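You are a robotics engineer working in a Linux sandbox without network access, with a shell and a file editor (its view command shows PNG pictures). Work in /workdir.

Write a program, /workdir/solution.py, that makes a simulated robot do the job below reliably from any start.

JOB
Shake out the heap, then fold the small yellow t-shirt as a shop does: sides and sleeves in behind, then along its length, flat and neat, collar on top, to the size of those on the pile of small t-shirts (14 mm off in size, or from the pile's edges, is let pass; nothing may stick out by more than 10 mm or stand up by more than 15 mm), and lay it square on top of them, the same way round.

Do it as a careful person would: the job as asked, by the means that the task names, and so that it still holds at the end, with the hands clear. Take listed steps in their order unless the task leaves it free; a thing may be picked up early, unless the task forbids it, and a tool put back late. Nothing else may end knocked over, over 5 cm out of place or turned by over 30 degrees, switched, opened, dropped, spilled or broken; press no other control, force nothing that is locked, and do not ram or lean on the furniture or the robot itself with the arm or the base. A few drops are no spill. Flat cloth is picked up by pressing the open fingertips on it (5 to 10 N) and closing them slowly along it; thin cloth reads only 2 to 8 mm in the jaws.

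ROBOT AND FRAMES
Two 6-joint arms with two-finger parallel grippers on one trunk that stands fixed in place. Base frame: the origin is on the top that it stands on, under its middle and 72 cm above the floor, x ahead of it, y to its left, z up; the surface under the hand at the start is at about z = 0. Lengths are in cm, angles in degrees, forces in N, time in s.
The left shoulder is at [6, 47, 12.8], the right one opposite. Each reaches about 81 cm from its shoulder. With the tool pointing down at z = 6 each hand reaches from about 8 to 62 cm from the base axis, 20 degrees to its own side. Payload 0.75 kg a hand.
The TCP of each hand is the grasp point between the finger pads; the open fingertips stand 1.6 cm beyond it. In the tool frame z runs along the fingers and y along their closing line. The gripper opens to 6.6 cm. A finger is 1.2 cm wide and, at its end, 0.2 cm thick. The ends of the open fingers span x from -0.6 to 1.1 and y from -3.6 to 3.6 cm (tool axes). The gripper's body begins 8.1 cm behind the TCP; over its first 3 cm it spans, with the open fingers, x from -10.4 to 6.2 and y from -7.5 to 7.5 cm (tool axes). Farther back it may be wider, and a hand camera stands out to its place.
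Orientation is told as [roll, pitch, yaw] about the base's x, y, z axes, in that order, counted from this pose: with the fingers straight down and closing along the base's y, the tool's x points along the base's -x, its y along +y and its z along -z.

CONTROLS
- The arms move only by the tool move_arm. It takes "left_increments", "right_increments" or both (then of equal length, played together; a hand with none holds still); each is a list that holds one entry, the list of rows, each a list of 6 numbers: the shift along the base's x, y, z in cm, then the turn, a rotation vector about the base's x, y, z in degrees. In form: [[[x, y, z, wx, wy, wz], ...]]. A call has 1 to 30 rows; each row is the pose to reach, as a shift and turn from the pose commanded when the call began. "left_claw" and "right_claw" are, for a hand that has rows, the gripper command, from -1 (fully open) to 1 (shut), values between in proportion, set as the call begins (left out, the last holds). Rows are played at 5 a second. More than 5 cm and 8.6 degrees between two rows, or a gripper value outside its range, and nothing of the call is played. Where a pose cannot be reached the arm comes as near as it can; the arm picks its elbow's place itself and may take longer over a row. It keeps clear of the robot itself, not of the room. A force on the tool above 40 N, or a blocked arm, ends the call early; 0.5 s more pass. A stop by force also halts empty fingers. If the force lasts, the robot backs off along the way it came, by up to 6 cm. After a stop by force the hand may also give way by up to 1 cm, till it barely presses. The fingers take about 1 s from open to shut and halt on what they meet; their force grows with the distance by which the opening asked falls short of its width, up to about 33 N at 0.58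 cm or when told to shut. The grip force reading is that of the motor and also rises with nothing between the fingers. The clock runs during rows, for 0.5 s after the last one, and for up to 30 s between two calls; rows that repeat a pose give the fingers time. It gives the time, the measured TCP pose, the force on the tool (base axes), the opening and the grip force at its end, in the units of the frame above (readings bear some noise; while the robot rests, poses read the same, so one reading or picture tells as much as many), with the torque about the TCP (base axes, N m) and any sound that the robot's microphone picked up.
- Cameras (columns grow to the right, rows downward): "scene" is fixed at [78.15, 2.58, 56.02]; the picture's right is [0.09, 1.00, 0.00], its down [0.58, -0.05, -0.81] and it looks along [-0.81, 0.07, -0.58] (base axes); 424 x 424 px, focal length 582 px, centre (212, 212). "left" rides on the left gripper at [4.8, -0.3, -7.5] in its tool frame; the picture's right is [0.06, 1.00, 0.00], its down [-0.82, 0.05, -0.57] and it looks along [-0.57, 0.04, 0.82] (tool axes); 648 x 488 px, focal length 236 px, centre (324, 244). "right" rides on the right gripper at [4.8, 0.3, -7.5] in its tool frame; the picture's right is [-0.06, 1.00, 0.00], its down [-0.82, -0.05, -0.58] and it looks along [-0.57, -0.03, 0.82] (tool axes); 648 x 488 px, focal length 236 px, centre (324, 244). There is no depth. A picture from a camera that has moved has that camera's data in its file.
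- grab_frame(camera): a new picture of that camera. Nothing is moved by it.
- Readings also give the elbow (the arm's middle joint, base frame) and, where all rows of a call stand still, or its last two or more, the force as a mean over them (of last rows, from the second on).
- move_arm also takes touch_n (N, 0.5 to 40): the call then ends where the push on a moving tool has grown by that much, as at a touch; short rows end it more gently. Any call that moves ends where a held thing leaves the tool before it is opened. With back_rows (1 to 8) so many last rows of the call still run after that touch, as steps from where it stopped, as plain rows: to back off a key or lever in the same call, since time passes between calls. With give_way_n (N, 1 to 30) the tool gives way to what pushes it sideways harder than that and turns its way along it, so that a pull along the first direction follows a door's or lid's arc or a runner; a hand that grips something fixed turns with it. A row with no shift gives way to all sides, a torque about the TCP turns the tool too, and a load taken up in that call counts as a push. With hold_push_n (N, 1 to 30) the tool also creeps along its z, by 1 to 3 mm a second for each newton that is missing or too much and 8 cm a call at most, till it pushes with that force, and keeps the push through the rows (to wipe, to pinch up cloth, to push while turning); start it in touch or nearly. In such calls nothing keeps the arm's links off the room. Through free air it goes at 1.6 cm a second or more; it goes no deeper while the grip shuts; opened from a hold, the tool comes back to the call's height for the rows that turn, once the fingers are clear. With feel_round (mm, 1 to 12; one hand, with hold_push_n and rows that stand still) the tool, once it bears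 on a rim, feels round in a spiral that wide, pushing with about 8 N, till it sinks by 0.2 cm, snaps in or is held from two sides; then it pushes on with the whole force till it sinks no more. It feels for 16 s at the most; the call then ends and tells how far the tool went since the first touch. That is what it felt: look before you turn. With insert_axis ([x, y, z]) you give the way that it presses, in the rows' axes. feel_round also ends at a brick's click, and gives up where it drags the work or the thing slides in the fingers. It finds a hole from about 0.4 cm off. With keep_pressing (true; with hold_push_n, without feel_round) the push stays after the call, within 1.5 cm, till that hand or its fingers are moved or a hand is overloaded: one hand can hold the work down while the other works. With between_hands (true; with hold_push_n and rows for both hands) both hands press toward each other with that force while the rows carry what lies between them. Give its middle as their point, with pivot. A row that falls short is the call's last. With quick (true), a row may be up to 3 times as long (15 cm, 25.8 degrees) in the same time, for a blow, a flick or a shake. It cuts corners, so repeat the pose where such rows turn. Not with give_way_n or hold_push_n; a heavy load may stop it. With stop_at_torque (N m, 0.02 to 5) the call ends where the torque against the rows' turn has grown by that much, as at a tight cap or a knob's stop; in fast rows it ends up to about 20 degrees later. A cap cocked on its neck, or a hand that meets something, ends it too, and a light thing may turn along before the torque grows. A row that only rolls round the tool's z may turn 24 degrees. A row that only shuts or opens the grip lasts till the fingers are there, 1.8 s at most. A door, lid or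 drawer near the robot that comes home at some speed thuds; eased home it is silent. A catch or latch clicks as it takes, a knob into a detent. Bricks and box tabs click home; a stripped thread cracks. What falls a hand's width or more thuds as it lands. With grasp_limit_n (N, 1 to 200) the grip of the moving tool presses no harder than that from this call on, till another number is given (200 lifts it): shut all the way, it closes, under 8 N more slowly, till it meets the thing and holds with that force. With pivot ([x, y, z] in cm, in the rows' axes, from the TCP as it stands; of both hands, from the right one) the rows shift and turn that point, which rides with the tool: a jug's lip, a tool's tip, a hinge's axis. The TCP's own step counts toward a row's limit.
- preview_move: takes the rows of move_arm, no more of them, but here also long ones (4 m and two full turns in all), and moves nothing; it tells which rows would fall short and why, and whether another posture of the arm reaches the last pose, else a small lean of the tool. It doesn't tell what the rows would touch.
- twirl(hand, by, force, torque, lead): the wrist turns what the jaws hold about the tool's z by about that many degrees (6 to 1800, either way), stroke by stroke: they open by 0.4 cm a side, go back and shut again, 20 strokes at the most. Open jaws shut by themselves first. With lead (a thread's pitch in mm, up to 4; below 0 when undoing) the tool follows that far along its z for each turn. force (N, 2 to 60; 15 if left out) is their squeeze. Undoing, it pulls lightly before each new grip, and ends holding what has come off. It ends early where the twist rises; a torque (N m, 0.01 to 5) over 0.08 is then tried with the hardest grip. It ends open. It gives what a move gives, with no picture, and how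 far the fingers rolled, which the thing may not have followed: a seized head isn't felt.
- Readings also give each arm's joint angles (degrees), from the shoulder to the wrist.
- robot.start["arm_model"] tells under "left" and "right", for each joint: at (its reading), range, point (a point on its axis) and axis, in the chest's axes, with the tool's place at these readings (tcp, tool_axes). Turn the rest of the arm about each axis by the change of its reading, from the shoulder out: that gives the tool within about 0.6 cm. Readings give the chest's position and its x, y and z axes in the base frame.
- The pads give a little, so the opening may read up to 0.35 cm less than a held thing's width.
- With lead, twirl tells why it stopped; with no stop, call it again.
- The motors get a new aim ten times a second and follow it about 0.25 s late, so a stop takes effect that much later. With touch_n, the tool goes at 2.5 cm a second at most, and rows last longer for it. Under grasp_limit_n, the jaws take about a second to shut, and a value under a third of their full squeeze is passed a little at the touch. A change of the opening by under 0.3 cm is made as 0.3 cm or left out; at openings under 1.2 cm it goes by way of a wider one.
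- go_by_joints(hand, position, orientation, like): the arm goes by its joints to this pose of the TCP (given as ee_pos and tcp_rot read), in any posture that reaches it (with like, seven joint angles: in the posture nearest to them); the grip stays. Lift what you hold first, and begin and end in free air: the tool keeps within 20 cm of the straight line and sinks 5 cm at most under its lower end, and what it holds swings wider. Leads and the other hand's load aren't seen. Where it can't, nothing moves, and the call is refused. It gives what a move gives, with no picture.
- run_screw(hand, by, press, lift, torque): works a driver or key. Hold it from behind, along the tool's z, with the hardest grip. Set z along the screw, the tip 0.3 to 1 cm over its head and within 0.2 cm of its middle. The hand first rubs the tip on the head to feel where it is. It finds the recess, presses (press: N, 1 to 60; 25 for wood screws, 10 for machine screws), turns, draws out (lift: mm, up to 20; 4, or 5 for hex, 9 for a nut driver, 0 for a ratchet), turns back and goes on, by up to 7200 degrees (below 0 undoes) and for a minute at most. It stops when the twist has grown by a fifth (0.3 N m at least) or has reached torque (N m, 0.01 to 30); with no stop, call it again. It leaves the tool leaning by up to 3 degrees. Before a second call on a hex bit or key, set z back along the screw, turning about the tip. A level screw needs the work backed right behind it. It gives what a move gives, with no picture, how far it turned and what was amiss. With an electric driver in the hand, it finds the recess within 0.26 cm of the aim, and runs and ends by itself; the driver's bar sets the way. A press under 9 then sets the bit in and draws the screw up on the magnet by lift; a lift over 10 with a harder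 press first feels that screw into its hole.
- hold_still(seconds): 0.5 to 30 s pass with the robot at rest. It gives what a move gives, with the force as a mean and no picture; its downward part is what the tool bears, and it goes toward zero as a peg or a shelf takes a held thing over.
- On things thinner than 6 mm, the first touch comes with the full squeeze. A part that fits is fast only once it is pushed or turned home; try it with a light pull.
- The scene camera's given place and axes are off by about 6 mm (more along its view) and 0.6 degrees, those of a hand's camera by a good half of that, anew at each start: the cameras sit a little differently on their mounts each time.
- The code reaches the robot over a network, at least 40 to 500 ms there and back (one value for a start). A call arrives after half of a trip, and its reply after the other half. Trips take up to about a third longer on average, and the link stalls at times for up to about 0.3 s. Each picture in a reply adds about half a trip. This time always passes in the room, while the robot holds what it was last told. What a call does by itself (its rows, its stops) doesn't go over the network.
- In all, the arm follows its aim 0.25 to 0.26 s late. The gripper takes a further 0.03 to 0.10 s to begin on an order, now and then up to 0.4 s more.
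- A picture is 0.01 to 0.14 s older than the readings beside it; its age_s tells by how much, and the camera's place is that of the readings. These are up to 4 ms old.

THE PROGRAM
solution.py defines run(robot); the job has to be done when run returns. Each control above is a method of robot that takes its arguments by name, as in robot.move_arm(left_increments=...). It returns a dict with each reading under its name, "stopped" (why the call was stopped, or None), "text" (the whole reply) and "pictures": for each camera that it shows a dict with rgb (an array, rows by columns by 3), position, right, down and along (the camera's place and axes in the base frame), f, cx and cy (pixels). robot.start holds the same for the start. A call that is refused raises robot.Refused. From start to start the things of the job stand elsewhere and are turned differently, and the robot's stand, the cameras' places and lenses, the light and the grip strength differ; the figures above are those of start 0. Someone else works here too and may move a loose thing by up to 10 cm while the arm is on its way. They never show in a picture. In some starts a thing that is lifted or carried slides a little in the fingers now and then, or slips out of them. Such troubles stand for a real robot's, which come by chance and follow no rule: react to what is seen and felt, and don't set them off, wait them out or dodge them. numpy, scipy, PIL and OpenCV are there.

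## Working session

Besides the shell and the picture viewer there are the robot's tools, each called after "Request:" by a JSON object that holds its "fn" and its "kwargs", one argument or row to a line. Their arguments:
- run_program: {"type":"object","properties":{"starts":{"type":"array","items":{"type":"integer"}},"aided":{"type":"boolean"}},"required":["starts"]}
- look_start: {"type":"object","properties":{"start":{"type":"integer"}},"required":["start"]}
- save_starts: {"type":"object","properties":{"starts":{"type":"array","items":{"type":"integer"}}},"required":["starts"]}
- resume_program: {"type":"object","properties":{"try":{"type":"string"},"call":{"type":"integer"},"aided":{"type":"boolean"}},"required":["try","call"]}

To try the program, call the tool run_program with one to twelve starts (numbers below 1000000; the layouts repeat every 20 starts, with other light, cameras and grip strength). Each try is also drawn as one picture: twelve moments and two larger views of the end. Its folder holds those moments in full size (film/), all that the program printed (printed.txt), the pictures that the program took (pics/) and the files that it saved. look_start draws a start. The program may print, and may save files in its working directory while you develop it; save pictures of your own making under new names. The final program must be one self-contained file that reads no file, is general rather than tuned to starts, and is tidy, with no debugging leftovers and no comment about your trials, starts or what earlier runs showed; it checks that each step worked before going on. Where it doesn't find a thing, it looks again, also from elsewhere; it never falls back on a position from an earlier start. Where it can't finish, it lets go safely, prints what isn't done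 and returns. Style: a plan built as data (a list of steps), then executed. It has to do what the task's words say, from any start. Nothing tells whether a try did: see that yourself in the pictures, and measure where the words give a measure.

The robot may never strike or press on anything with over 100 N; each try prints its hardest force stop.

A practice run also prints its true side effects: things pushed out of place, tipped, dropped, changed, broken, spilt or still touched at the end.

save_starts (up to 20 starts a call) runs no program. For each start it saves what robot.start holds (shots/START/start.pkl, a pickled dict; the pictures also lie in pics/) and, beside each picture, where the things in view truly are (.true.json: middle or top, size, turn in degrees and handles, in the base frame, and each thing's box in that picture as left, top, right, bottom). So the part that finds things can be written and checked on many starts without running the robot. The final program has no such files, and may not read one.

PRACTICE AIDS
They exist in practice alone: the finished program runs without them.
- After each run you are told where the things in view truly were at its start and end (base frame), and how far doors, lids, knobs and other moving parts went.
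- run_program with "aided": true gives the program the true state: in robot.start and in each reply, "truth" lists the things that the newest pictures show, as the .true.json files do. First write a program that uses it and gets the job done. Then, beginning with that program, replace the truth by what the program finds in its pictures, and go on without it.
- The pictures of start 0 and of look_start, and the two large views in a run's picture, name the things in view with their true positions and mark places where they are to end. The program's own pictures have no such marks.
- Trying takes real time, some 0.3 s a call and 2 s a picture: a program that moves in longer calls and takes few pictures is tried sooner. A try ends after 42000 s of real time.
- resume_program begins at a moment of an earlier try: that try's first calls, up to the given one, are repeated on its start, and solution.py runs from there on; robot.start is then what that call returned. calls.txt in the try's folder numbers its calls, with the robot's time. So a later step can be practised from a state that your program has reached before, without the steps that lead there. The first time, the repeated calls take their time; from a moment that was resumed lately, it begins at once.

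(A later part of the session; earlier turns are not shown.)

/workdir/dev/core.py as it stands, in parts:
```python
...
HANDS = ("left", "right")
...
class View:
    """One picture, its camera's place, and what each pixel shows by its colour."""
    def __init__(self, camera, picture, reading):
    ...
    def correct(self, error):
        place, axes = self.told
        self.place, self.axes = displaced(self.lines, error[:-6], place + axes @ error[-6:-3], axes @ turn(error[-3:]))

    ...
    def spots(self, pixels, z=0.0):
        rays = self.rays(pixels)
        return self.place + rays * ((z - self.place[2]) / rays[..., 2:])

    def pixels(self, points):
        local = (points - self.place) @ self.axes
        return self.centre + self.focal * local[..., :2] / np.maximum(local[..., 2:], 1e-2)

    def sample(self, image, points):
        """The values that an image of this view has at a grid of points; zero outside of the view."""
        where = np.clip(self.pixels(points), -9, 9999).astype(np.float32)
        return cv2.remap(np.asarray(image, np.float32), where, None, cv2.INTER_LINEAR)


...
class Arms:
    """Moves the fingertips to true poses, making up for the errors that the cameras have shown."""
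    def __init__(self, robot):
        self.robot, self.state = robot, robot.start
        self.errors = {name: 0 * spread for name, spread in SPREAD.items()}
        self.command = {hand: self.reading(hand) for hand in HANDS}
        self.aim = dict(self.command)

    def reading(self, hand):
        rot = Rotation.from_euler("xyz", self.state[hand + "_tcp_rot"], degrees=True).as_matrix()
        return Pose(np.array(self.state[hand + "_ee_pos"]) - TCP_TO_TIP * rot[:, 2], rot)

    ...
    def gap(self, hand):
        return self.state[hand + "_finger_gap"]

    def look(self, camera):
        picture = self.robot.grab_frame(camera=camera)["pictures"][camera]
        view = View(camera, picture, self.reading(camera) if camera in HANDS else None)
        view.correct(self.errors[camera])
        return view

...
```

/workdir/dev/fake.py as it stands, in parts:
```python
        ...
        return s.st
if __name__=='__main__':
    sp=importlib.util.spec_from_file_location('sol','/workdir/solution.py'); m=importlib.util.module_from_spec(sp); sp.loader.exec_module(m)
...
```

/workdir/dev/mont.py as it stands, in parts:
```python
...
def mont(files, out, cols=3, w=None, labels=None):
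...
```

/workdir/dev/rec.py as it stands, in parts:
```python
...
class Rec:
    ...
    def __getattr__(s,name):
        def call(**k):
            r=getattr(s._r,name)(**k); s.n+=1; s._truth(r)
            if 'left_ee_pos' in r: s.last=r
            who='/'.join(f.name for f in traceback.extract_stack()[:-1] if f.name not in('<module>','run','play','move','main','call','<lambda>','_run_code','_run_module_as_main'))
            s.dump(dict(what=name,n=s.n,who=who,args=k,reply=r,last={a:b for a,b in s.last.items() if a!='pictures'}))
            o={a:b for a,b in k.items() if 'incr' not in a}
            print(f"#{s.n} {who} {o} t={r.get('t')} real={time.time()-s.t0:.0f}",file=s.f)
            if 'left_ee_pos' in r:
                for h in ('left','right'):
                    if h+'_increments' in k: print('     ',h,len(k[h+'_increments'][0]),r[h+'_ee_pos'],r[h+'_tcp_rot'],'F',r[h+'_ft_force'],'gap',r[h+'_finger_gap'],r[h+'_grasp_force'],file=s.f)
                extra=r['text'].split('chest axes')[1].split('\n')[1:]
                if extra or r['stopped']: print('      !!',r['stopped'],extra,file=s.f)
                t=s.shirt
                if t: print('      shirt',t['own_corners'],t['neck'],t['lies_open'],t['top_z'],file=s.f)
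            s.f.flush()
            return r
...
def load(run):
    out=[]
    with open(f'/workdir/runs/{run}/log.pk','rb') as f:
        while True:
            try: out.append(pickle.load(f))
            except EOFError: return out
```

Request:
{"fn": "run_program", "kwargs": {
  "starts": [0,4,6,15,1,10,12,17,2,5,9,3],
  "aided": true
}}

```text
start 0: the program ran to its end; ended at 69 s after 55 calls; force stops 0; side effects: none; picture: runs/005_start0/film.png
truly, at the start (base frame, cm): small yellow t-shirt middle [35.6, 7.1, 2.1], its own corners (two of the hem, then the upper outer ends) [[42.1, -0.5, 0.2], [41.7, 4.7, 2.2], [45.3, 14.6, 0.3], [25.8, 5.3, 0.1]], the middle of its top edge [40.3, 14.9, 0.8], 26% lying open; folded white t-shirt middle [29.0, -26.8, 3.0], turned -112.0 degrees; folded pink t-shirt middle [29.2, -27.2, 1.0], turned -113.0 degrees
truly, at the end (base frame, cm): small yellow t-shirt middle [29.1, 7.7, 0.8], its own corners (two of the hem, then the upper outer ends) [[15.8, 9.9, 1.2], [14.5, 20.3, 0.2], [35.6, 20.1, 0.1], [31.8, -12.1, 0.4]], the middle of its top edge [43.7, 5.5, 0.2], 73% lying open; folded white t-shirt middle [29.0, -26.8, 3.0], turned -112.0 degrees; folded pink t-shirt middle [29.2, -27.2, 1.0], turned -113.0 degrees
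truly, parts that move: lowest towel arm turns from 0 (shut) to 122 (open) degrees: 42 at the start, 42 to 42 on the way, 42 at the end; top towel arm turns from 0 (shut) to 122 (open) degrees: 12 at the start, 12 to 12 on the way, 12 at the end

start 4: the program ran to its end; ended at 72 s after 49 calls; force stops 1, the hardest at 51 N; side effects: none; picture: runs/005_start4/film.png
truly, at the start (base frame, cm): small yellow t-shirt middle [40.7, 2.1, 2.1], its own corners (two of the hem, then the upper outer ends) [[49.9, -1.6, 0.2], [47.2, 2.8, 2.2], [45.9, 13.3, 0.3], [32.8, -3.9, 0.1]], the middle of its top edge [41.2, 11.3, 0.8], 26% lying open; folded white t-shirt middle [27.2, -47.7, 3.0], turned -84.0 degrees; folded pink t-shirt middle [27.5, -47.9, 1.0], turned -85.0 degrees
truly, at the end (base frame, cm): small yellow t-shirt middle [21.4, -9.0, 1.6], its own corners (two of the hem, then the upper outer ends) [[15.5, -16.7, 0.2], [20.0, -24.7, 2.1], [27.1, -0.8, 0.7], [13.0, -4.4, 1.8]], the middle of its top edge [24.0, -11.0, 2.4], 36% lying open
truly, parts that move: lowest towel arm turns from 0 (shut) to 122 (open) degrees: 42 at the start, 42 to 42 on the way, 42 at the end

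start 6: the program ran to its end; ended at 68 s after 54 calls; force stops 0; side effects: none; picture: runs/005_start6/film.png
truly, at the start (base frame, cm): small yellow t-shirt middle [35.8, 7.2, 2.1], its own corners (two of the hem, then the upper outer ends) [[45.7, 6.8, 0.2], [41.7, 10.0, 2.2], [36.9, 19.5, 0.3], [30.3, -1.1, 0.1]], the middle of its top edge [33.2, 16.0, 0.8], 26% lying open; folded white t-shirt middle [30.0, -31.6, 3.0], turned -59.0 degrees; folded pink t-shirt middle [30.4, -31.6, 1.0], turned -60.0 degrees; glass cloth middle [74.2, 21.5, 16.1], its own corners [[80.5, 31.3, 5.9], [66.7, 13.7, 5.7], [67.9, 12.6, 6.0], [82.0, 29.5, 6.0]], 13% lying open; lowest towel arm middle [76.5, 24.4, 26.0], turned to 42.0 degrees (shut 0.0, open 122.0)
truly, at the end (base frame, cm): small yellow t-shirt middle [21.6, 0.8, 2.0], its own corners (two of the hem, then the upper outer ends) [[14.4, 17.6, 1.3], [14.6, -5.0, 0.5], [37.3, -8.2, 0.5], [17.8, -3.3, 1.2]], the middle of its top edge [28.0, -2.8, 1.5], 33% lying open; folded white t-shirt middle [30.0, -31.6, 3.0], turned -59.0 degrees; folded pink t-shirt middle [30.4, -31.6, 1.0], turned -60.0 degrees
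truly, parts that move: lowest towel arm turns from 0 (shut) to 122 (open) degrees: 42 at the start, 42 to 42 on the way, 42 at the end

start 15: the program ran to its end; ended at 98 s after 54 calls; force stops 0; side effects: none; picture: runs/005_start15/film.png
truly, at the start (base frame, cm): small yellow t-shirt middle [35.7, 7.2, 2.1], its own corners (two of the hem, then the upper outer ends) [[45.2, 4.1, 0.2], [42.2, 8.3, 2.2], [40.0, 18.7, 0.3], [28.3, 0.5, 0.1]], the middle of its top edge [35.6, 16.3, 0.8], 26% lying open; folded white t-shirt middle [29.2, -41.0, 3.0], turned -91.0 degrees; folded pink t-shirt middle [29.5, -41.3, 1.0], turned -92.0 degrees; top towel arm middle [71.7, 31.3, 35.0], turned to 12.0 degrees (shut 0.0, open 122.0)
truly, at the end (base frame, cm): small yellow t-shirt middle [17.6, 10.4, 1.6], its own corners (two of the hem, then the upper outer ends) [[14.4, 1.3, 0.3], [12.7, -6.9, 1.7], [32.7, 6.1, 0.2], [11.3, 11.3, 0.1]], the middle of its top edge [21.4, 19.6, 0.2], 42% lying open; folded white t-shirt middle [29.2, -41.0, 3.0], turned -91.0 degrees
truly, parts that move: top towel arm turns from 0 (shut) to 122 (open) degrees: 12 at the start, 12 to 12 on the way, 12 at the end; lowest towel arm turns from 0 (shut) to 122 (open) degrees: 42 at the start, 42 to 42 on the way, 42 at the end

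start 1: the program ran to its end; ended at 71 s after 54 calls; force stops 0; side effects: none; picture: runs/005_start1/film.png
truly, at the start (base frame, cm): small yellow t-shirt middle [35.6, 7.6, 2.1], its own corners (two of the hem, then the upper outer ends) [[36.0, 17.5, 0.2], [32.7, 13.5, 2.2], [23.3, 8.7, 0.3], [43.9, 2.1, 0.1]], the middle of its top edge [26.8, 5.0, 0.8], 26% lying open; top towel arm middle [71.7, 31.3, 35.0], turned to 12.0 degrees (shut 0.0, open 122.0); glass cloth middle [74.2, 21.5, 16.1], its own corners [[80.5, 31.3, 5.9], [66.7, 13.7, 5.7], [67.9, 12.6, 6.0], [82.0, 29.5, 6.0]], 13% lying open; lowest towel arm middle [76.5, 24.4, 26.0], turned to 42.0 degrees (shut 0.0, open 122.0); folded white t-shirt middle [27.6, -42.1, 3.0], turned -107.0 degrees; folded pink t-shirt middle [27.8, -42.4, 1.0], turned -108.0 degrees
truly, at the end (base frame, cm): small yellow t-shirt middle [39.6, -3.3, 1.9], its own corners (two of the hem, then the upper outer ends) [[34.4, 3.4, 1.4], [42.0, -0.7, 3.9], [25.9, -5.1, 0.3], [38.4, -2.7, 0.1]], the middle of its top edge [34.4, -0.5, 0.2], 27% lying open; folded white t-shirt middle [27.6, -42.1, 3.0], turned -107.0 degrees
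truly, parts that move: top towel arm turns from 0 (shut) to 122 (open) degrees: 12 at the start, 12 to 12 on the way, 12 at the end; lowest towel arm turns from 0 (shut) to 122 (open) degrees: 42 at the start, 42 to 42 on the way, 42 at the end

start 10: the program ran to its end; ended at 85 s after 57 calls; force stops 1, the hardest at 81 N; side effects: none; picture: runs/005_start10/film.png
truly, at the start (base frame, cm): small yellow t-shirt middle [35.4, 7.5, 2.1], its own corners (two of the hem, then the upper outer ends) [[29.2, 15.3, 0.2], [29.4, 10.1, 2.2], [25.4, 0.4, 0.3], [45.2, 8.9, 0.1]], the middle of its top edge [30.5, -0.2, 0.8], 27% lying open; folded white t-shirt middle [36.2, -32.7, 3.0], turned -53.0 degrees; folded pink t-shirt middle [36.6, -32.8, 1.0], turned -55.0 degrees
truly, at the end (base frame, cm): small yellow t-shirt middle [40.0, -3.3, 1.4], its own corners (two of the hem, then the upper outer ends) [[49.2, 15.5, 2.4], [42.2, -1.4, 2.3], [27.7, -14.1, 1.7], [34.0, -0.8, 0.1]], the middle of its top edge [33.4, -2.4, 0.2], 34% lying open; folded white t-shirt middle [36.2, -32.7, 3.0], turned -53.0 degrees; folded pink t-shirt middle [36.6, -32.8, 1.0], turned -55.0 degrees
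truly, parts that move: lowest towel arm turns from 0 (shut) to 122 (open) degrees: 42 at the start, 42 to 42 on the way, 42 at the end; top towel arm turns from 0 (shut) to 122 (open) degrees: 12 at the start, 12 to 12 on the way, 12 at the end

start 12: the program ran to its end; ended at 104 s after 57 calls; force stops 2, the hardest at 48 N; side effects: none; picture: runs/005_start12/film.png
truly, at the start (base frame, cm): small yellow t-shirt middle [35.7, 7.5, 2.1], its own corners (two of the hem, then the upper outer ends) [[40.8, 16.0, 0.2], [36.0, 14.0, 2.2], [25.5, 14.3, 0.3], [40.5, -1.2, 0.1]], the middle of its top edge [26.7, 9.4, 0.8], 27% lying open; folded white t-shirt middle [29.1, -32.9, 3.0], turned -71.0 degrees; folded pink t-shirt middle [29.5, -33.1, 1.0], turned -72.0 degrees; glass cloth middle [74.2, 21.5, 16.1], its own corners [[80.5, 31.3, 5.9], [66.7, 13.7, 5.7], [67.9, 12.6, 6.0], [82.0, 29.5, 6.0]], 13% lying open; lowest towel arm middle [76.5, 24.4, 26.0], turned to 42.0 degrees (shut 0.0, open 122.0)
truly, at the end (base frame, cm): small yellow t-shirt middle [22.2, -4.2, 2.1], its own corners (two of the hem, then the upper outer ends) [[27.1, 4.2, 0.1], [29.1, -1.1, 0.2], [22.7, -5.9, 0.1], [30.9, 1.7, 1.6]], the middle of its top edge [22.9, -8.9, 1.5], 27% lying open; folded white t-shirt middle [29.1, -32.9, 3.0], turned -71.0 degrees; folded pink t-shirt middle [29.5, -33.1, 1.0], turned -72.0 degrees
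truly, parts that move: lowest towel arm turns from 0 (shut) to 122 (open) degrees: 42 at the start, 42 to 42 on the way, 42 at the end

start 17: the program ran to its end; ended at 73 s after 54 calls; force stops 1, the hardest at 40 N; side effects: none; picture: runs/005_start17/film.png
truly, at the start (base frame, cm): small yellow t-shirt middle [35.3, 7.5, 2.1], its own corners (two of the hem, then the upper outer ends) [[27.9, 14.2, 0.2], [29.0, 9.1, 2.2], [26.7, -1.2, 0.3], [44.8, 10.5, 0.1]], the middle of its top edge [31.8, -0.9, 0.8], 27% lying open; folded white t-shirt middle [35.3, -25.9, 3.0], turned -122.0 degrees; folded pink t-shirt middle [35.4, -26.3, 1.0], turned -123.0 degrees; top towel arm middle [71.7, 31.3, 35.0], turned to 12.0 degrees (shut 0.0, open 122.0); glass cloth middle [74.2, 21.5, 16.1], its own corners [[80.5, 31.3, 5.9], [66.7, 13.7, 5.7], [67.9, 12.6, 6.0], [82.0, 29.5, 6.0]], 13% lying open
truly, at the end (base frame, cm): small yellow t-shirt middle [39.4, -4.8, 1.9], its own corners (two of the hem, then the upper outer ends) [[32.5, 0.9, 1.0], [45.0, 3.1, 1.3], [27.6, -5.1, 0.3], [36.2, -7.0, 0.1]], the middle of its top edge [33.7, -0.9, 1.7], 27% lying open; folded white t-shirt middle [35.3, -25.9, 3.0], turned -122.0 degrees; folded pink t-shirt middle [35.4, -26.3, 1.0], turned -123.0 degrees
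truly, parts that move: top towel arm turns from 0 (shut) to 122 (open) degrees: 12 at the start, 12 to 12 on the way, 12 at the end; lowest towel arm turns from 0 (shut) to 122 (open) degrees: 42 at the start, 42 to 42 on the way, 42 at the end; second towel arm turns from 0 (shut) to 122 (open) degrees: 77 at the start, 77 to 77 on the way, 77 at the end

start 2: the program ran to its end; ended at 64 s after 42 calls; force stops 0; side effects: none; picture: runs/005_start2/film.png
truly, at the start (base frame, cm): small yellow t-shirt middle [35.2, 7.4, 2.1], its own corners (two of the hem, then the upper outer ends) [[25.3, 8.2, 0.2], [29.2, 4.8, 2.2], [33.6, -4.8, 0.3], [41.0, 15.5, 0.1]], the middle of its top edge [37.5, -1.5, 0.8], 26% lying open; top towel arm middle [71.7, 31.3, 35.0], turned to 12.0 degrees (shut 0.0, open 122.0); folded white t-shirt middle [33.8, -41.1, 3.0], turned -75.0 degrees; glass cloth middle [74.2, 21.5, 16.1], its own corners [[80.5, 31.3, 5.9], [66.7, 13.7, 5.7], [67.9, 12.6, 6.0], [82.0, 29.5, 6.0]], 13% lying open; folded pink t-shirt middle [34.1, -41.3, 1.0], turned -77.0 degrees; lowest towel arm middle [76.5, 24.4, 26.0], turned to 42.0 degrees (shut 0.0, open 122.0)
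truly, at the end (base frame, cm): small yellow t-shirt middle [31.5, 4.1, 1.0], its own corners (two of the hem, then the upper outer ends) [[47.6, -2.9, 0.4], [48.1, 12.8, 0.2], [24.0, 3.9, 2.0], [19.9, -7.4, 0.7]], the middle of its top edge [17.2, 9.5, 0.2], 54% lying open; folded white t-shirt middle [33.8, -41.1, 3.0], turned -75.0 degrees
truly, parts that move: top towel arm turns from 0 (shut) to 122 (open) degrees: 12 at the start, 12 to 12 on the way, 12 at the end; lowest towel arm turns from 0 (shut) to 122 (open) degrees: 42 at the start, 42 to 42 on the way, 42 at the end

start 5: the program ran to its end; ended at 60 s after 45 calls; force stops 0; side effects: none; picture: runs/005_start5/film.png
truly, at the start (base frame, cm): small yellow t-shirt middle [35.2, 7.4, 2.1], its own corners (two of the hem, then the upper outer ends) [[25.3, 8.2, 0.2], [29.2, 4.8, 2.2], [33.6, -4.8, 0.3], [41.0, 15.5, 0.1]], the middle of its top edge [37.4, -1.5, 0.8], 26% lying open; folded white t-shirt middle [28.9, -29.0, 3.0], turned -58.0 degrees; folded pink t-shirt middle [29.3, -29.1, 1.0], turned -59.0 degrees
truly, at the end (base frame, cm): small yellow t-shirt middle [31.6, 5.4, 0.9], its own corners (two of the hem, then the upper outer ends) [[45.7, -6.2, 2.9], [48.2, 4.9, 1.2], [23.0, 13.0, 1.6], [21.0, -10.3, 0.1]], the middle of its top edge [17.4, 11.0, 0.3], 67% lying open; folded white t-shirt middle [28.9, -29.0, 3.0], turned -58.0 degrees; folded pink t-shirt middle [29.3, -29.1, 1.0], turned -59.0 degrees
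truly, parts that move: lowest towel arm turns from 0 (shut) to 122 (open) degrees: 42 at the start, 42 to 42 on the way, 42 at the end; top towel arm turns from 0 (shut) to 122 (open) degrees: 12 at the start, 12 to 12 on the way, 12 at the end

start 9: the program ran to its end; ended at 59 s after 42 calls; force stops 0; side effects: none; picture: runs/005_start9/film.png
truly, at the start (base frame, cm): small yellow t-shirt middle [35.2, 7.3, 2.1], its own corners (two of the hem, then the upper outer ends) [[25.3, 6.5, 0.2], [29.7, 3.8, 2.2], [35.7, -4.9, 0.3], [39.5, 16.3, 0.1]], the middle of its top edge [38.9, -1.0, 0.8], 27% lying open; folded white t-shirt middle [31.1, -24.8, 3.0], turned -127.0 degrees; folded pink t-shirt middle [31.2, -25.2, 1.0], turned -128.0 degrees
truly, at the end (base frame, cm): small yellow t-shirt middle [29.0, -5.4, 2.2], its own corners (two of the hem, then the upper outer ends) [[31.9, 2.6, 0.2], [29.8, -4.5, 2.8], [13.0, -5.0, 0.2], [27.6, -10.6, 0.1]], the middle of its top edge [30.6, -11.4, 1.1], 24% lying open; folded white t-shirt middle [31.1, -24.8, 3.0], turned -127.0 degrees; folded pink t-shirt middle [31.2, -25.2, 1.0], turned -128.0 degrees
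truly, parts that move: lowest towel arm turns from 0 (shut) to 122 (open) degrees: 42 at the start, 42 to 42 on the way, 42 at the end; top towel arm turns from 0 (shut) to 122 (open) degrees: 12 at the start, 12 to 12 on the way, 12 at the end

start 3: the program ran to its end; ended at 72 s after 50 calls; force stops 0; side effects: none; picture: runs/005_start3/film.png
truly, at the start (base frame, cm): small yellow t-shirt middle [35.6, 7.0, 2.1], its own corners (two of the hem, then the upper outer ends) [[40.4, -1.7, 0.2], [41.1, 3.5, 2.2], [46.6, 12.5, 0.3], [25.6, 7.3, 0.1]], the middle of its top edge [41.7, 13.8, 0.8], 27% lying open; folded white t-shirt middle [28.0, -32.2, 3.0], turned -97.0 degrees; folded pink t-shirt middle [28.3, -32.5, 1.0], turned -99.0 degrees; glass cloth middle [74.2, 21.5, 16.1], its own corners [[80.5, 31.3, 5.9], [66.7, 13.7, 5.7], [67.9, 12.6, 6.0], [82.0, 29.5, 6.0]], 13% lying open; lowest towel arm middle [76.5, 24.4, 26.0], turned to 42.0 degrees (shut 0.0, open 122.0)
truly, at the end (base frame, cm): small yellow t-shirt middle [28.3, 5.3, 0.7], its own corners (two of the hem, then the upper outer ends) [[13.0, -9.1, 1.9], [19.8, 5.6, 1.3], [35.4, 16.2, 1.2], [41.1, -6.1, 2.3]], the middle of its top edge [36.2, 7.8, 0.2], 74% lying open; folded white t-shirt middle [28.0, -32.2, 3.0], turned -97.0 degrees; folded pink t-shirt middle [28.3, -32.5, 1.0], turned -99.0 degrees
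truly, parts that move: lowest towel arm turns from 0 (shut) to 122 (open) degrees: 42 at the start, 42 to 42 on the way, 42 at the end; top towel arm turns from 0 (shut) to 122 (open) degrees: 12 at the start, 12 to 12 on the way, 12 at the end
```

```bash
cd /workdir; for d in runs/005_*; do echo $d $(tail -1 $d/trace.txt | grep -o 'real=.*'); grep -E '!!|stretch [0-9]|no pair|far end' $d/trace.txt | cut -c1-150 | sed -E 's/([0-9]\.[0-9])[0-9]+/\1/g; s/ +/ /g; s/>> stretch//' | tr '\n' '|'; echo; done; sed -n '28,75p' runs/005_start0/trace.txt | cut -c1-170
```

```text
runs/005_start0 real=1685
 >> far end 3|  17.2 16.6 16.3|  19.2 18.5 18.1|  21.2 20.5 20.0|  23.2 22.3 21.7|  25.2 23.8 23.2|  18 17.3 18.2|  20 19.1 19.9|  22 20.7 21.5|  24 22.1 23.0|  26 23.6 24.4|
runs/005_start1 real=1879
  18 15.1 15.3|  20 16.1 16.5| !! stopped in row 5 (left hand): the arm was blocked (hand on the other arm); the commanded pose is now the measured one ['stops so far: 1', 'st| !! None ['stops so far: 1']| !! None ['stops so far: 1']| !! None ['stops so far: 1']| !! None ['stops so far: 1']|  18 16.3 12.0| !! None ['stops so far: 1']|  20 18.3 11.9| !! None ['stops so far: 1']| !! None ['stops so far: 1']| !! None ['stops so far: 1']| !! None ['stops so far: 1']|
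runs/005_start10 real=2077
  18 15.3 15.5|  20 16.2 16.3| !! stopped in row 6 (right hand): the force on the tool passed its limit at 81 N (the readings are from after the stop) (hand on the other arm);| !! None ['stops so far: 1, the hardest at 81 N']| !! None ['stops so far: 1, the hardest at 81 N']| !! None ['stops so far: 1, the hardest at 81 N']| !! None ['stops so far: 1, the hardest at 81 N']|  18 15.9 14.1| !! None ['stops so far: 1, the hardest at 81 N']|  20 17.8 16.0| !! None ['stops so far: 1, the hardest at 81 N']|  22 19.6 18.0| !! None ['stops so far: 1, the hardest at 81 N']|  24 21.0 19.4| !! None ['stops so far: 1, the hardest at 81 N']|  26 22.3 20.5| !! None ['stops so far: 1, the hardest at 81 N']| !! None ['stops so far: 1, the hardest at 81 N']| !! None ['stops so far: 1, the hardest at 81 N']| !! None ['stops so far: 1, the hardest at 81 N']|
runs/005_start12 real=2083
  18 16.0 17.1|  20 18.0 19.1|  22 19.5 20.5|  24 20.7 21.8|  26 22.0 23.0| !! stopped in row 6 (right hand): the force on the tool passed its limit at 48 N (the readings are from after the stop) (hand on the other arm);| !! stopped in row 4 (right hand): the force on the tool passed its limit at 40 N (the readings are from after the stop) (hand on the other arm);| !! None ['stops so far: 2, the hardest at 48 N']| !! None ['stops so far: 2, the hardest at 48 N']| !! None ['stops so far: 2, the hardest at 48 N']|  18 16.7 4.8| !! None ['stops so far: 2, the hardest at 48 N']|  20 18.7 4.9| !! None ['stops so far: 2, the hardest at 48 N']| !! None ['stops so far: 2, the hardest at 48 N']| !! None ['stops so far: 2, the hardest at 48 N']| !! None ['stops so far: 2, the hardest at 48 N']|
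runs/005_start15 real=2126
 >> far end 1|  24.4 23.7 25.6|  26.4 25.5 27.4|  28.4 27.4 29.3|  30.4 29.3 31.2|  32.4 30.8 32.7|  18 17.1 6.4|  20 19.0 8.4|  22 21.1 10.1|  24 23.0 11.1|
runs/005_start17 real=1856
  18 15.7 15.0|  20 17.3 16.1| !! stopped in row 3 (right hand): the force on the tool passed its limit at 40 N (the readings are from after the stop) (hand on the other arm);| !! None ['stops so far: 1, the hardest at 40 N']| !! None ['stops so far: 1, the hardest at 40 N']| !! None ['stops so far: 1, the hardest at 40 N']|  18 17.2 15.6| !! None ['stops so far: 1, the hardest at 40 N']|  20 19.2 15.6| !! None ['stops so far: 1, the hardest at 40 N']| !! None ['stops so far: 1, the hardest at 40 N']| !! None ['stops so far: 1, the hardest at 40 N']| !! None ['stops so far: 1, the hardest at 40 N']|
runs/005_start2 real=886
  28 22.3 35.6|  30 24.5 35.5|  18 14.2 13.7|  20 15.0 14.7|
runs/005_start3 real=1345
  28 26.8 26.2|  30 28.8 28.2|  32 31.0 30.3|  34 32.9 32.3|  36 34.8 34.2|  38 36.8 36.3|  40 38.7 38.1|  18 17.5 18.2|  20 19.4 20.1|  22 21.3 21.9|  24 23.0 23.7|  26 24.7 25.5|
runs/005_start4 real=1998
 >> far end 3| !! stopped in row 4 (left hand): the arm was blocked (upper arm on something outside); the commanded pose is now the measured one ['hardest pres| !! stopped in row 3 (left hand): the arm was blocked (upper arm on something outside); the commanded pose is now the measured one ['hardest pres|  23.9 23.5 25.6| !! stopped in row 2 (left hand): the arm was blocked (upper arm on something outside); the commanded pose is now the measured one ['hardest pres|  25.9 24.7 26.6| !! None ['hardest press of base, trunk or arm so far: 70 N', 'stops so far: 3']| !! stopped in row 2 (left hand): the arm was blocked (upper arm on something outside); the commanded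 pose is now the measured one ['hardest pres| !! stopped in row 4 (left hand): the arm was blocked (upper arm on something outside); the commanded pose is now the measured one ['hardest pres| !! None ['hardest press of base, trunk or arm so far: 70 N', 'stops so far: 5']| !! stopped in row 7 (left hand): the force on the tool passed its limit at 51 N (the readings are from after the stop) (hand on the other arm); | !! None ['hardest press of base, trunk or arm so far: 70 N', 'stops so far: 6, the hardest at 51 N']| !! None ['hardest press of base, trunk or arm so far: 70 N', 'stops so far: 6, the hardest at 51 N']| !! None ['hardest press of base, trunk or arm so far: 70 N', 'stops so far: 6, the hardest at 51 N']| !! None ['hardest press of base, trunk or arm so far: 70 N', 'stops so far: 6, the hardest at 51 N']|  18 14.0 19.4| !! None ['hardest press of base, trunk or arm so far: 70 N', 'stops so far: 6, the hardest at 51 N']|  20 15.0 19.4| !! stopped in row 7 (left hand): the arm was blocked (upper arm on something outside); the commanded pose is now the measured one ['hardest pres| !! stopped in row 3 (left hand): the arm was blocked (upper arm on something outside); the commanded pose is now the measured one ['hardest pres| !! stopped in row 4 (left hand): the arm was blocked (upper arm on something outside); the commanded pose is now the measured one ['hardest pres| !! None ['hardest press of base, trunk or arm so far: 70 N', 'stops so far: 9, the hardest at 51 N']|
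runs/005_start5 real=928
  28 22.5 35.0|  30 24.3 35.2|  18 16.3 16.9|  20 18.2 18.7|  22 19.7 20.2|  24 21.2 21.7|  26 22.5 23.1|
runs/005_start6 real=1875
 >> far end 1|  24.6 24.2 27.0|  26.6 26.0 28.8|  28.6 27.8 30.2|  30.6 29.4 31.6|  32.6 30.9 32.9|  18 15.5 18.4|  20 16.9 19.6|  22 19.6 22.4|  24 20.4 23.2|
runs/005_start9 real=623
  28 22.9 34.7|  30 24.8 34.8|  18 15.1 7.8|  20 17.0 7.8|
      shirt [[42.1, -0.5, 0.2], [41.7, 4.7, 2.2], [45.3, 14.6, 0.3], [25.8, 5.3, 0.1]] [40.3, 14.9, 0.8] 0.26 6.2
#14 pinch/look {'camera': 'left'} t=None real=122
#15 pinch {} t=18.6 real=143
      left 3 [43.69, 13.47, 1.78] [0.6, -1.8, 30.5] F [-1.6, 0.7, 8.2] gap 4.54 0.4
      shirt [[42.1, -0.5, 0.2], [41.9, 4.8, 2.0], [45.4, 14.5, 0.2], [25.8, 5.3, 0.1]] [40.3, 14.8, 0.1] 0.27 6.2
#16 pinch {'hold_push_n': 6, 'left_claw': 1.0} t=21.3 real=227
      left 3 [43.81, 13.59, 1.74] [0.6, -1.6, 30.6] F [-8.3, 7.4, 9.5] gap 0.36 33.0
      shirt [[42.1, -0.5, 0.2], [42.1, 5.6, 1.8], [45.2, 14.6, 0.3], [25.8, 5.4, 0.1]] [41.2, 13.9, 0.2] 0.25 5.9
#17 rope {'quick': True} t=23.1 real=281
      left 6 [27.76, 10.55, 45.1] [8.9, -52.1, -69.5] F [-0.3, -0.4, -5.2] gap 0.36 32.5
      shirt [[22.8, 25.5, 8.8], [20.7, 6.0, 21.6], [28.8, 8.7, 45.8], [28.1, 11.5, 6.4]] [31.4, 6.2, 26.7] 0.19 46.7
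#18 rope/shake {'quick': True} t=25.4 real=333
      left 8 [27.12, 10.86, 45.64] [9.3, -52.9, -70.2] F [-4.9, 5.7, -10.0] gap 0.36 32.9
      shirt [[28.2, 10.5, 5.8], [29.5, 17.2, 19.4], [28.1, 9.0, 46.4], [23.1, 12.5, 7.0]] [28.8, 6.1, 26.9] 0.12 47.3
#19 rope/look {'camera': 'right'} t=None real=338
#20 rope {'quick': True} t=28.6 real=413
      left 11 [29.41, 27.09, 3.64] [2.2, -9.4, -48.2] F [0.4, -0.8, 5.1] gap 0.36 32.8
      shirt [[31.9, 8.1, 0.1], [32.6, 8.4, 0.7], [30.9, 25.7, 2.6], [25.7, 6.5, 0.1]] [32.4, 12.6, 2.2] 0.31 4.8
#21 look {'camera': 'right'} t=None real=419
  >> far end 3
#22 pinch {'quick': True, 'right_claw': -0.36363636363636376} t=30.7 real=472
      right 6 [25.0, 4.85, 5.95] [3.6, -6.8, 65.1] F [-5.1, -13.0, 1.1] gap 4.5 0.1
      shirt [[31.9, 8.1, 0.1], [32.6, 8.5, 0.7], [30.8, 25.7, 2.4], [25.7, 6.5, 0.1]] [32.4, 12.6, 2.2] 0.31 4.7
#23 pinch/look {'camera': 'right'} t=None real=477
#24 pinch {} t=32.2 real=513
      right 3 [26.09, 6.43, 2.84] [3.8, -7.8, 64.9] F [-5.6, -12.5, 8.4] gap 4.5 0.0
      shirt [[32.3, 9.0, 0.1], [33.0, 9.3, 0.6], [30.8, 25.7, 2.4], [26.1, 7.2, 0.1]] [32.7, 13.5, 2.0] 0.31 4.8
#25 pinch {'hold_push_n': 6, 'right_claw': 1.0} t=34.5 real=598
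      right 3 [26.4, 6.64, 2.75] [4.1, -8.5, 64.5] F [0.3, 0.3, 10.0] gap 0.86 32.7
      shirt [[32.3, 8.8, 0.1], [32.9, 9.2, 0.4], [30.8, 25.8, 2.4], [25.9, 7.5, 0.0]] [32.9, 13.3, 2.4] 0.28 4.9
#26  {'quick': True} t=35.9 real=658
      left 4 [27.37, 13.73, 27.81] [6.3, -42.4, -66.5] F [-0.4, -0.1, -5.2] gap 0.36 33.3
      right 4 [28.18, -4.15, 27.11] [3.2, -40.0, 61.8] F [5.3, 9.3, 4.0] gap 0.83 32.9
      shirt [[27.8, 0.6, 7.8], [29.9, 7.3, 2.3], [28.5, 11.8, 28.1], [27.7, -1.6, 22.0]] [31.2, 1.6, 21.1] 0.18 29.0
#27 stretch {} t=36.8 real=693
      left 1 [27.31, 14.26, 28.19] [6.9, -42.8, -66.7] F [4.6, -7.8, 3.7] gap 0.36 33.5
      right 1 [27.97, -5.15, 27.03] [3.3, -40.1, 61.5] F [5.7, 10.1, 3.0] gap 0.83 32.7
      shirt [[27.1, 0.4, 7.8], [30.6, 8.0, 2.7], [28.5, 12.3, 28.5], [27.5, -2.6, 21.9]] [31.1, 1.1, 21.2] 0.19 29.4
  >> stretch 17.2317790879152 16.61309384474299 16.326971550168146
#28 stretch {} t=37.7 real=729
      left 1 [27.17, 15.2, 28.3] [6.9, -43.1, -65.8] F [5.6, -8.0, 3.2] gap 0.36 33.0
      right 1 [27.94, -6.1, 27.04] [3.3, -40.3, 60.9] F [4.0, 8.0, -0.1] gap 0.83 32.8
      shirt [[27.2, -0.1, 7.9], [30.0, 8.1, 3.1], [28.3, 13.3, 28.7], [27.4, -3.5, 21.9]] [31.2, 0.9, 21.7] 0.18 29.5
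  >> stretch 19.2317790879152 18.519443336867496 18.1463494951464
#29 stretch {} t=38.6 real=762
      left 1 [27.21, 16.26, 28.27] [7.2, -43.1, -65.2] F [2.6, -8.3, 2.6] gap 0.36 32.9
      right 1 [27.72, -7.08, 27.11] [3.4, -40.1, 60.3] F [5.9, 10.0, 2.7] gap 0.83 32.8
      shirt [[26.6, -1.0, 8.0], [30.0, 8.3, 3.6], [28.4, 14.4, 28.6], [27.2, -4.5, 22.0]] [30.7, 0.9, 22.1] 0.17 29.5
```

```bash
cd /workdir/dev; cat > show.py <<'E'
from core import *; from rec import load; from mont import mont
import ast, sys
def rd(last,h):
    a=Arms.__new__(Arms); a.state=last; return a.reading(h) if h in HANDS else None
def errors_of(log):
    t=[e['text'] for e in log if e['what']=='say' and e['text'].startswith('cal')]
    return {k:np.array(v) for k,v in ast.literal_eval(t[-1][t[-1].rindex('{'):]).items()}
def view_of(e,err):
    c,p=next(iter(e['reply']['pictures'].items())); v=View(c,p,rd(e['last'],c),*([e['last'].get(c+'_finger_gap')] if View.__init__.__code__.co_argcount>4 else [])); v.correct(err[c]); v.n=e['n']; v.who=e['who']
    v.truth=next((t for t in e['reply'].get('truth') or [] if 'yellow' in t['name']),None); return v
def looks(log,who=''): return [e for e in log if e['what']=='grab_frame' and who in e['who']]
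def top(v,c=(32,4),half=28,s=7,z=0.3):
    X,Y=np.meshgrid(c[0]+half-np.arange(2*half*s)/s,c[1]+half-np.arange(2*half*s)/s,indexing='ij')
    im=np.ascontiguousarray(v.sample(v.rgb[...,::-1],np.stack([X,Y,0*X+z],-1)).astype(np.uint8))
    px=lambda p:(int(round((c[1]+half-p[1])*s)),int(round((c[0]+half-p[0])*s)))
    if getattr(v,'truth',None):
        for p,col in zip(v.truth['own_corners']+[v.truth['neck']],[(0,0,255),(255,0,0),(0,160,0),(255,0,255),(0,0,0)]): cv2.circle(im,px(v.spots(v.pixels(np.array(p)),z)),2,col,-1)
    return im,px
if __name__=='__main__':
    who,cam,cols=sys.argv[1],sys.argv[2],int(sys.argv[3]); ims=[];labs=[]
    for run in sys.argv[4:]:
        log=load(run); err=errors_of(log)
        for e in looks(log,who):
            if cam not in e['args']['camera']: continue
            v=view_of(e,err); ims.append(top(v)[0]); labs.append(f"{run[9:]} #{v.n}")
    mont(ims,'/workdir/view/a.jpg',cols,min(392,1900//cols),labs)
E
python3 show.py survey left 6 005_start{0,4,6,15,1,10,12,17,2,5,9,3}
```

```text
(no output)
```

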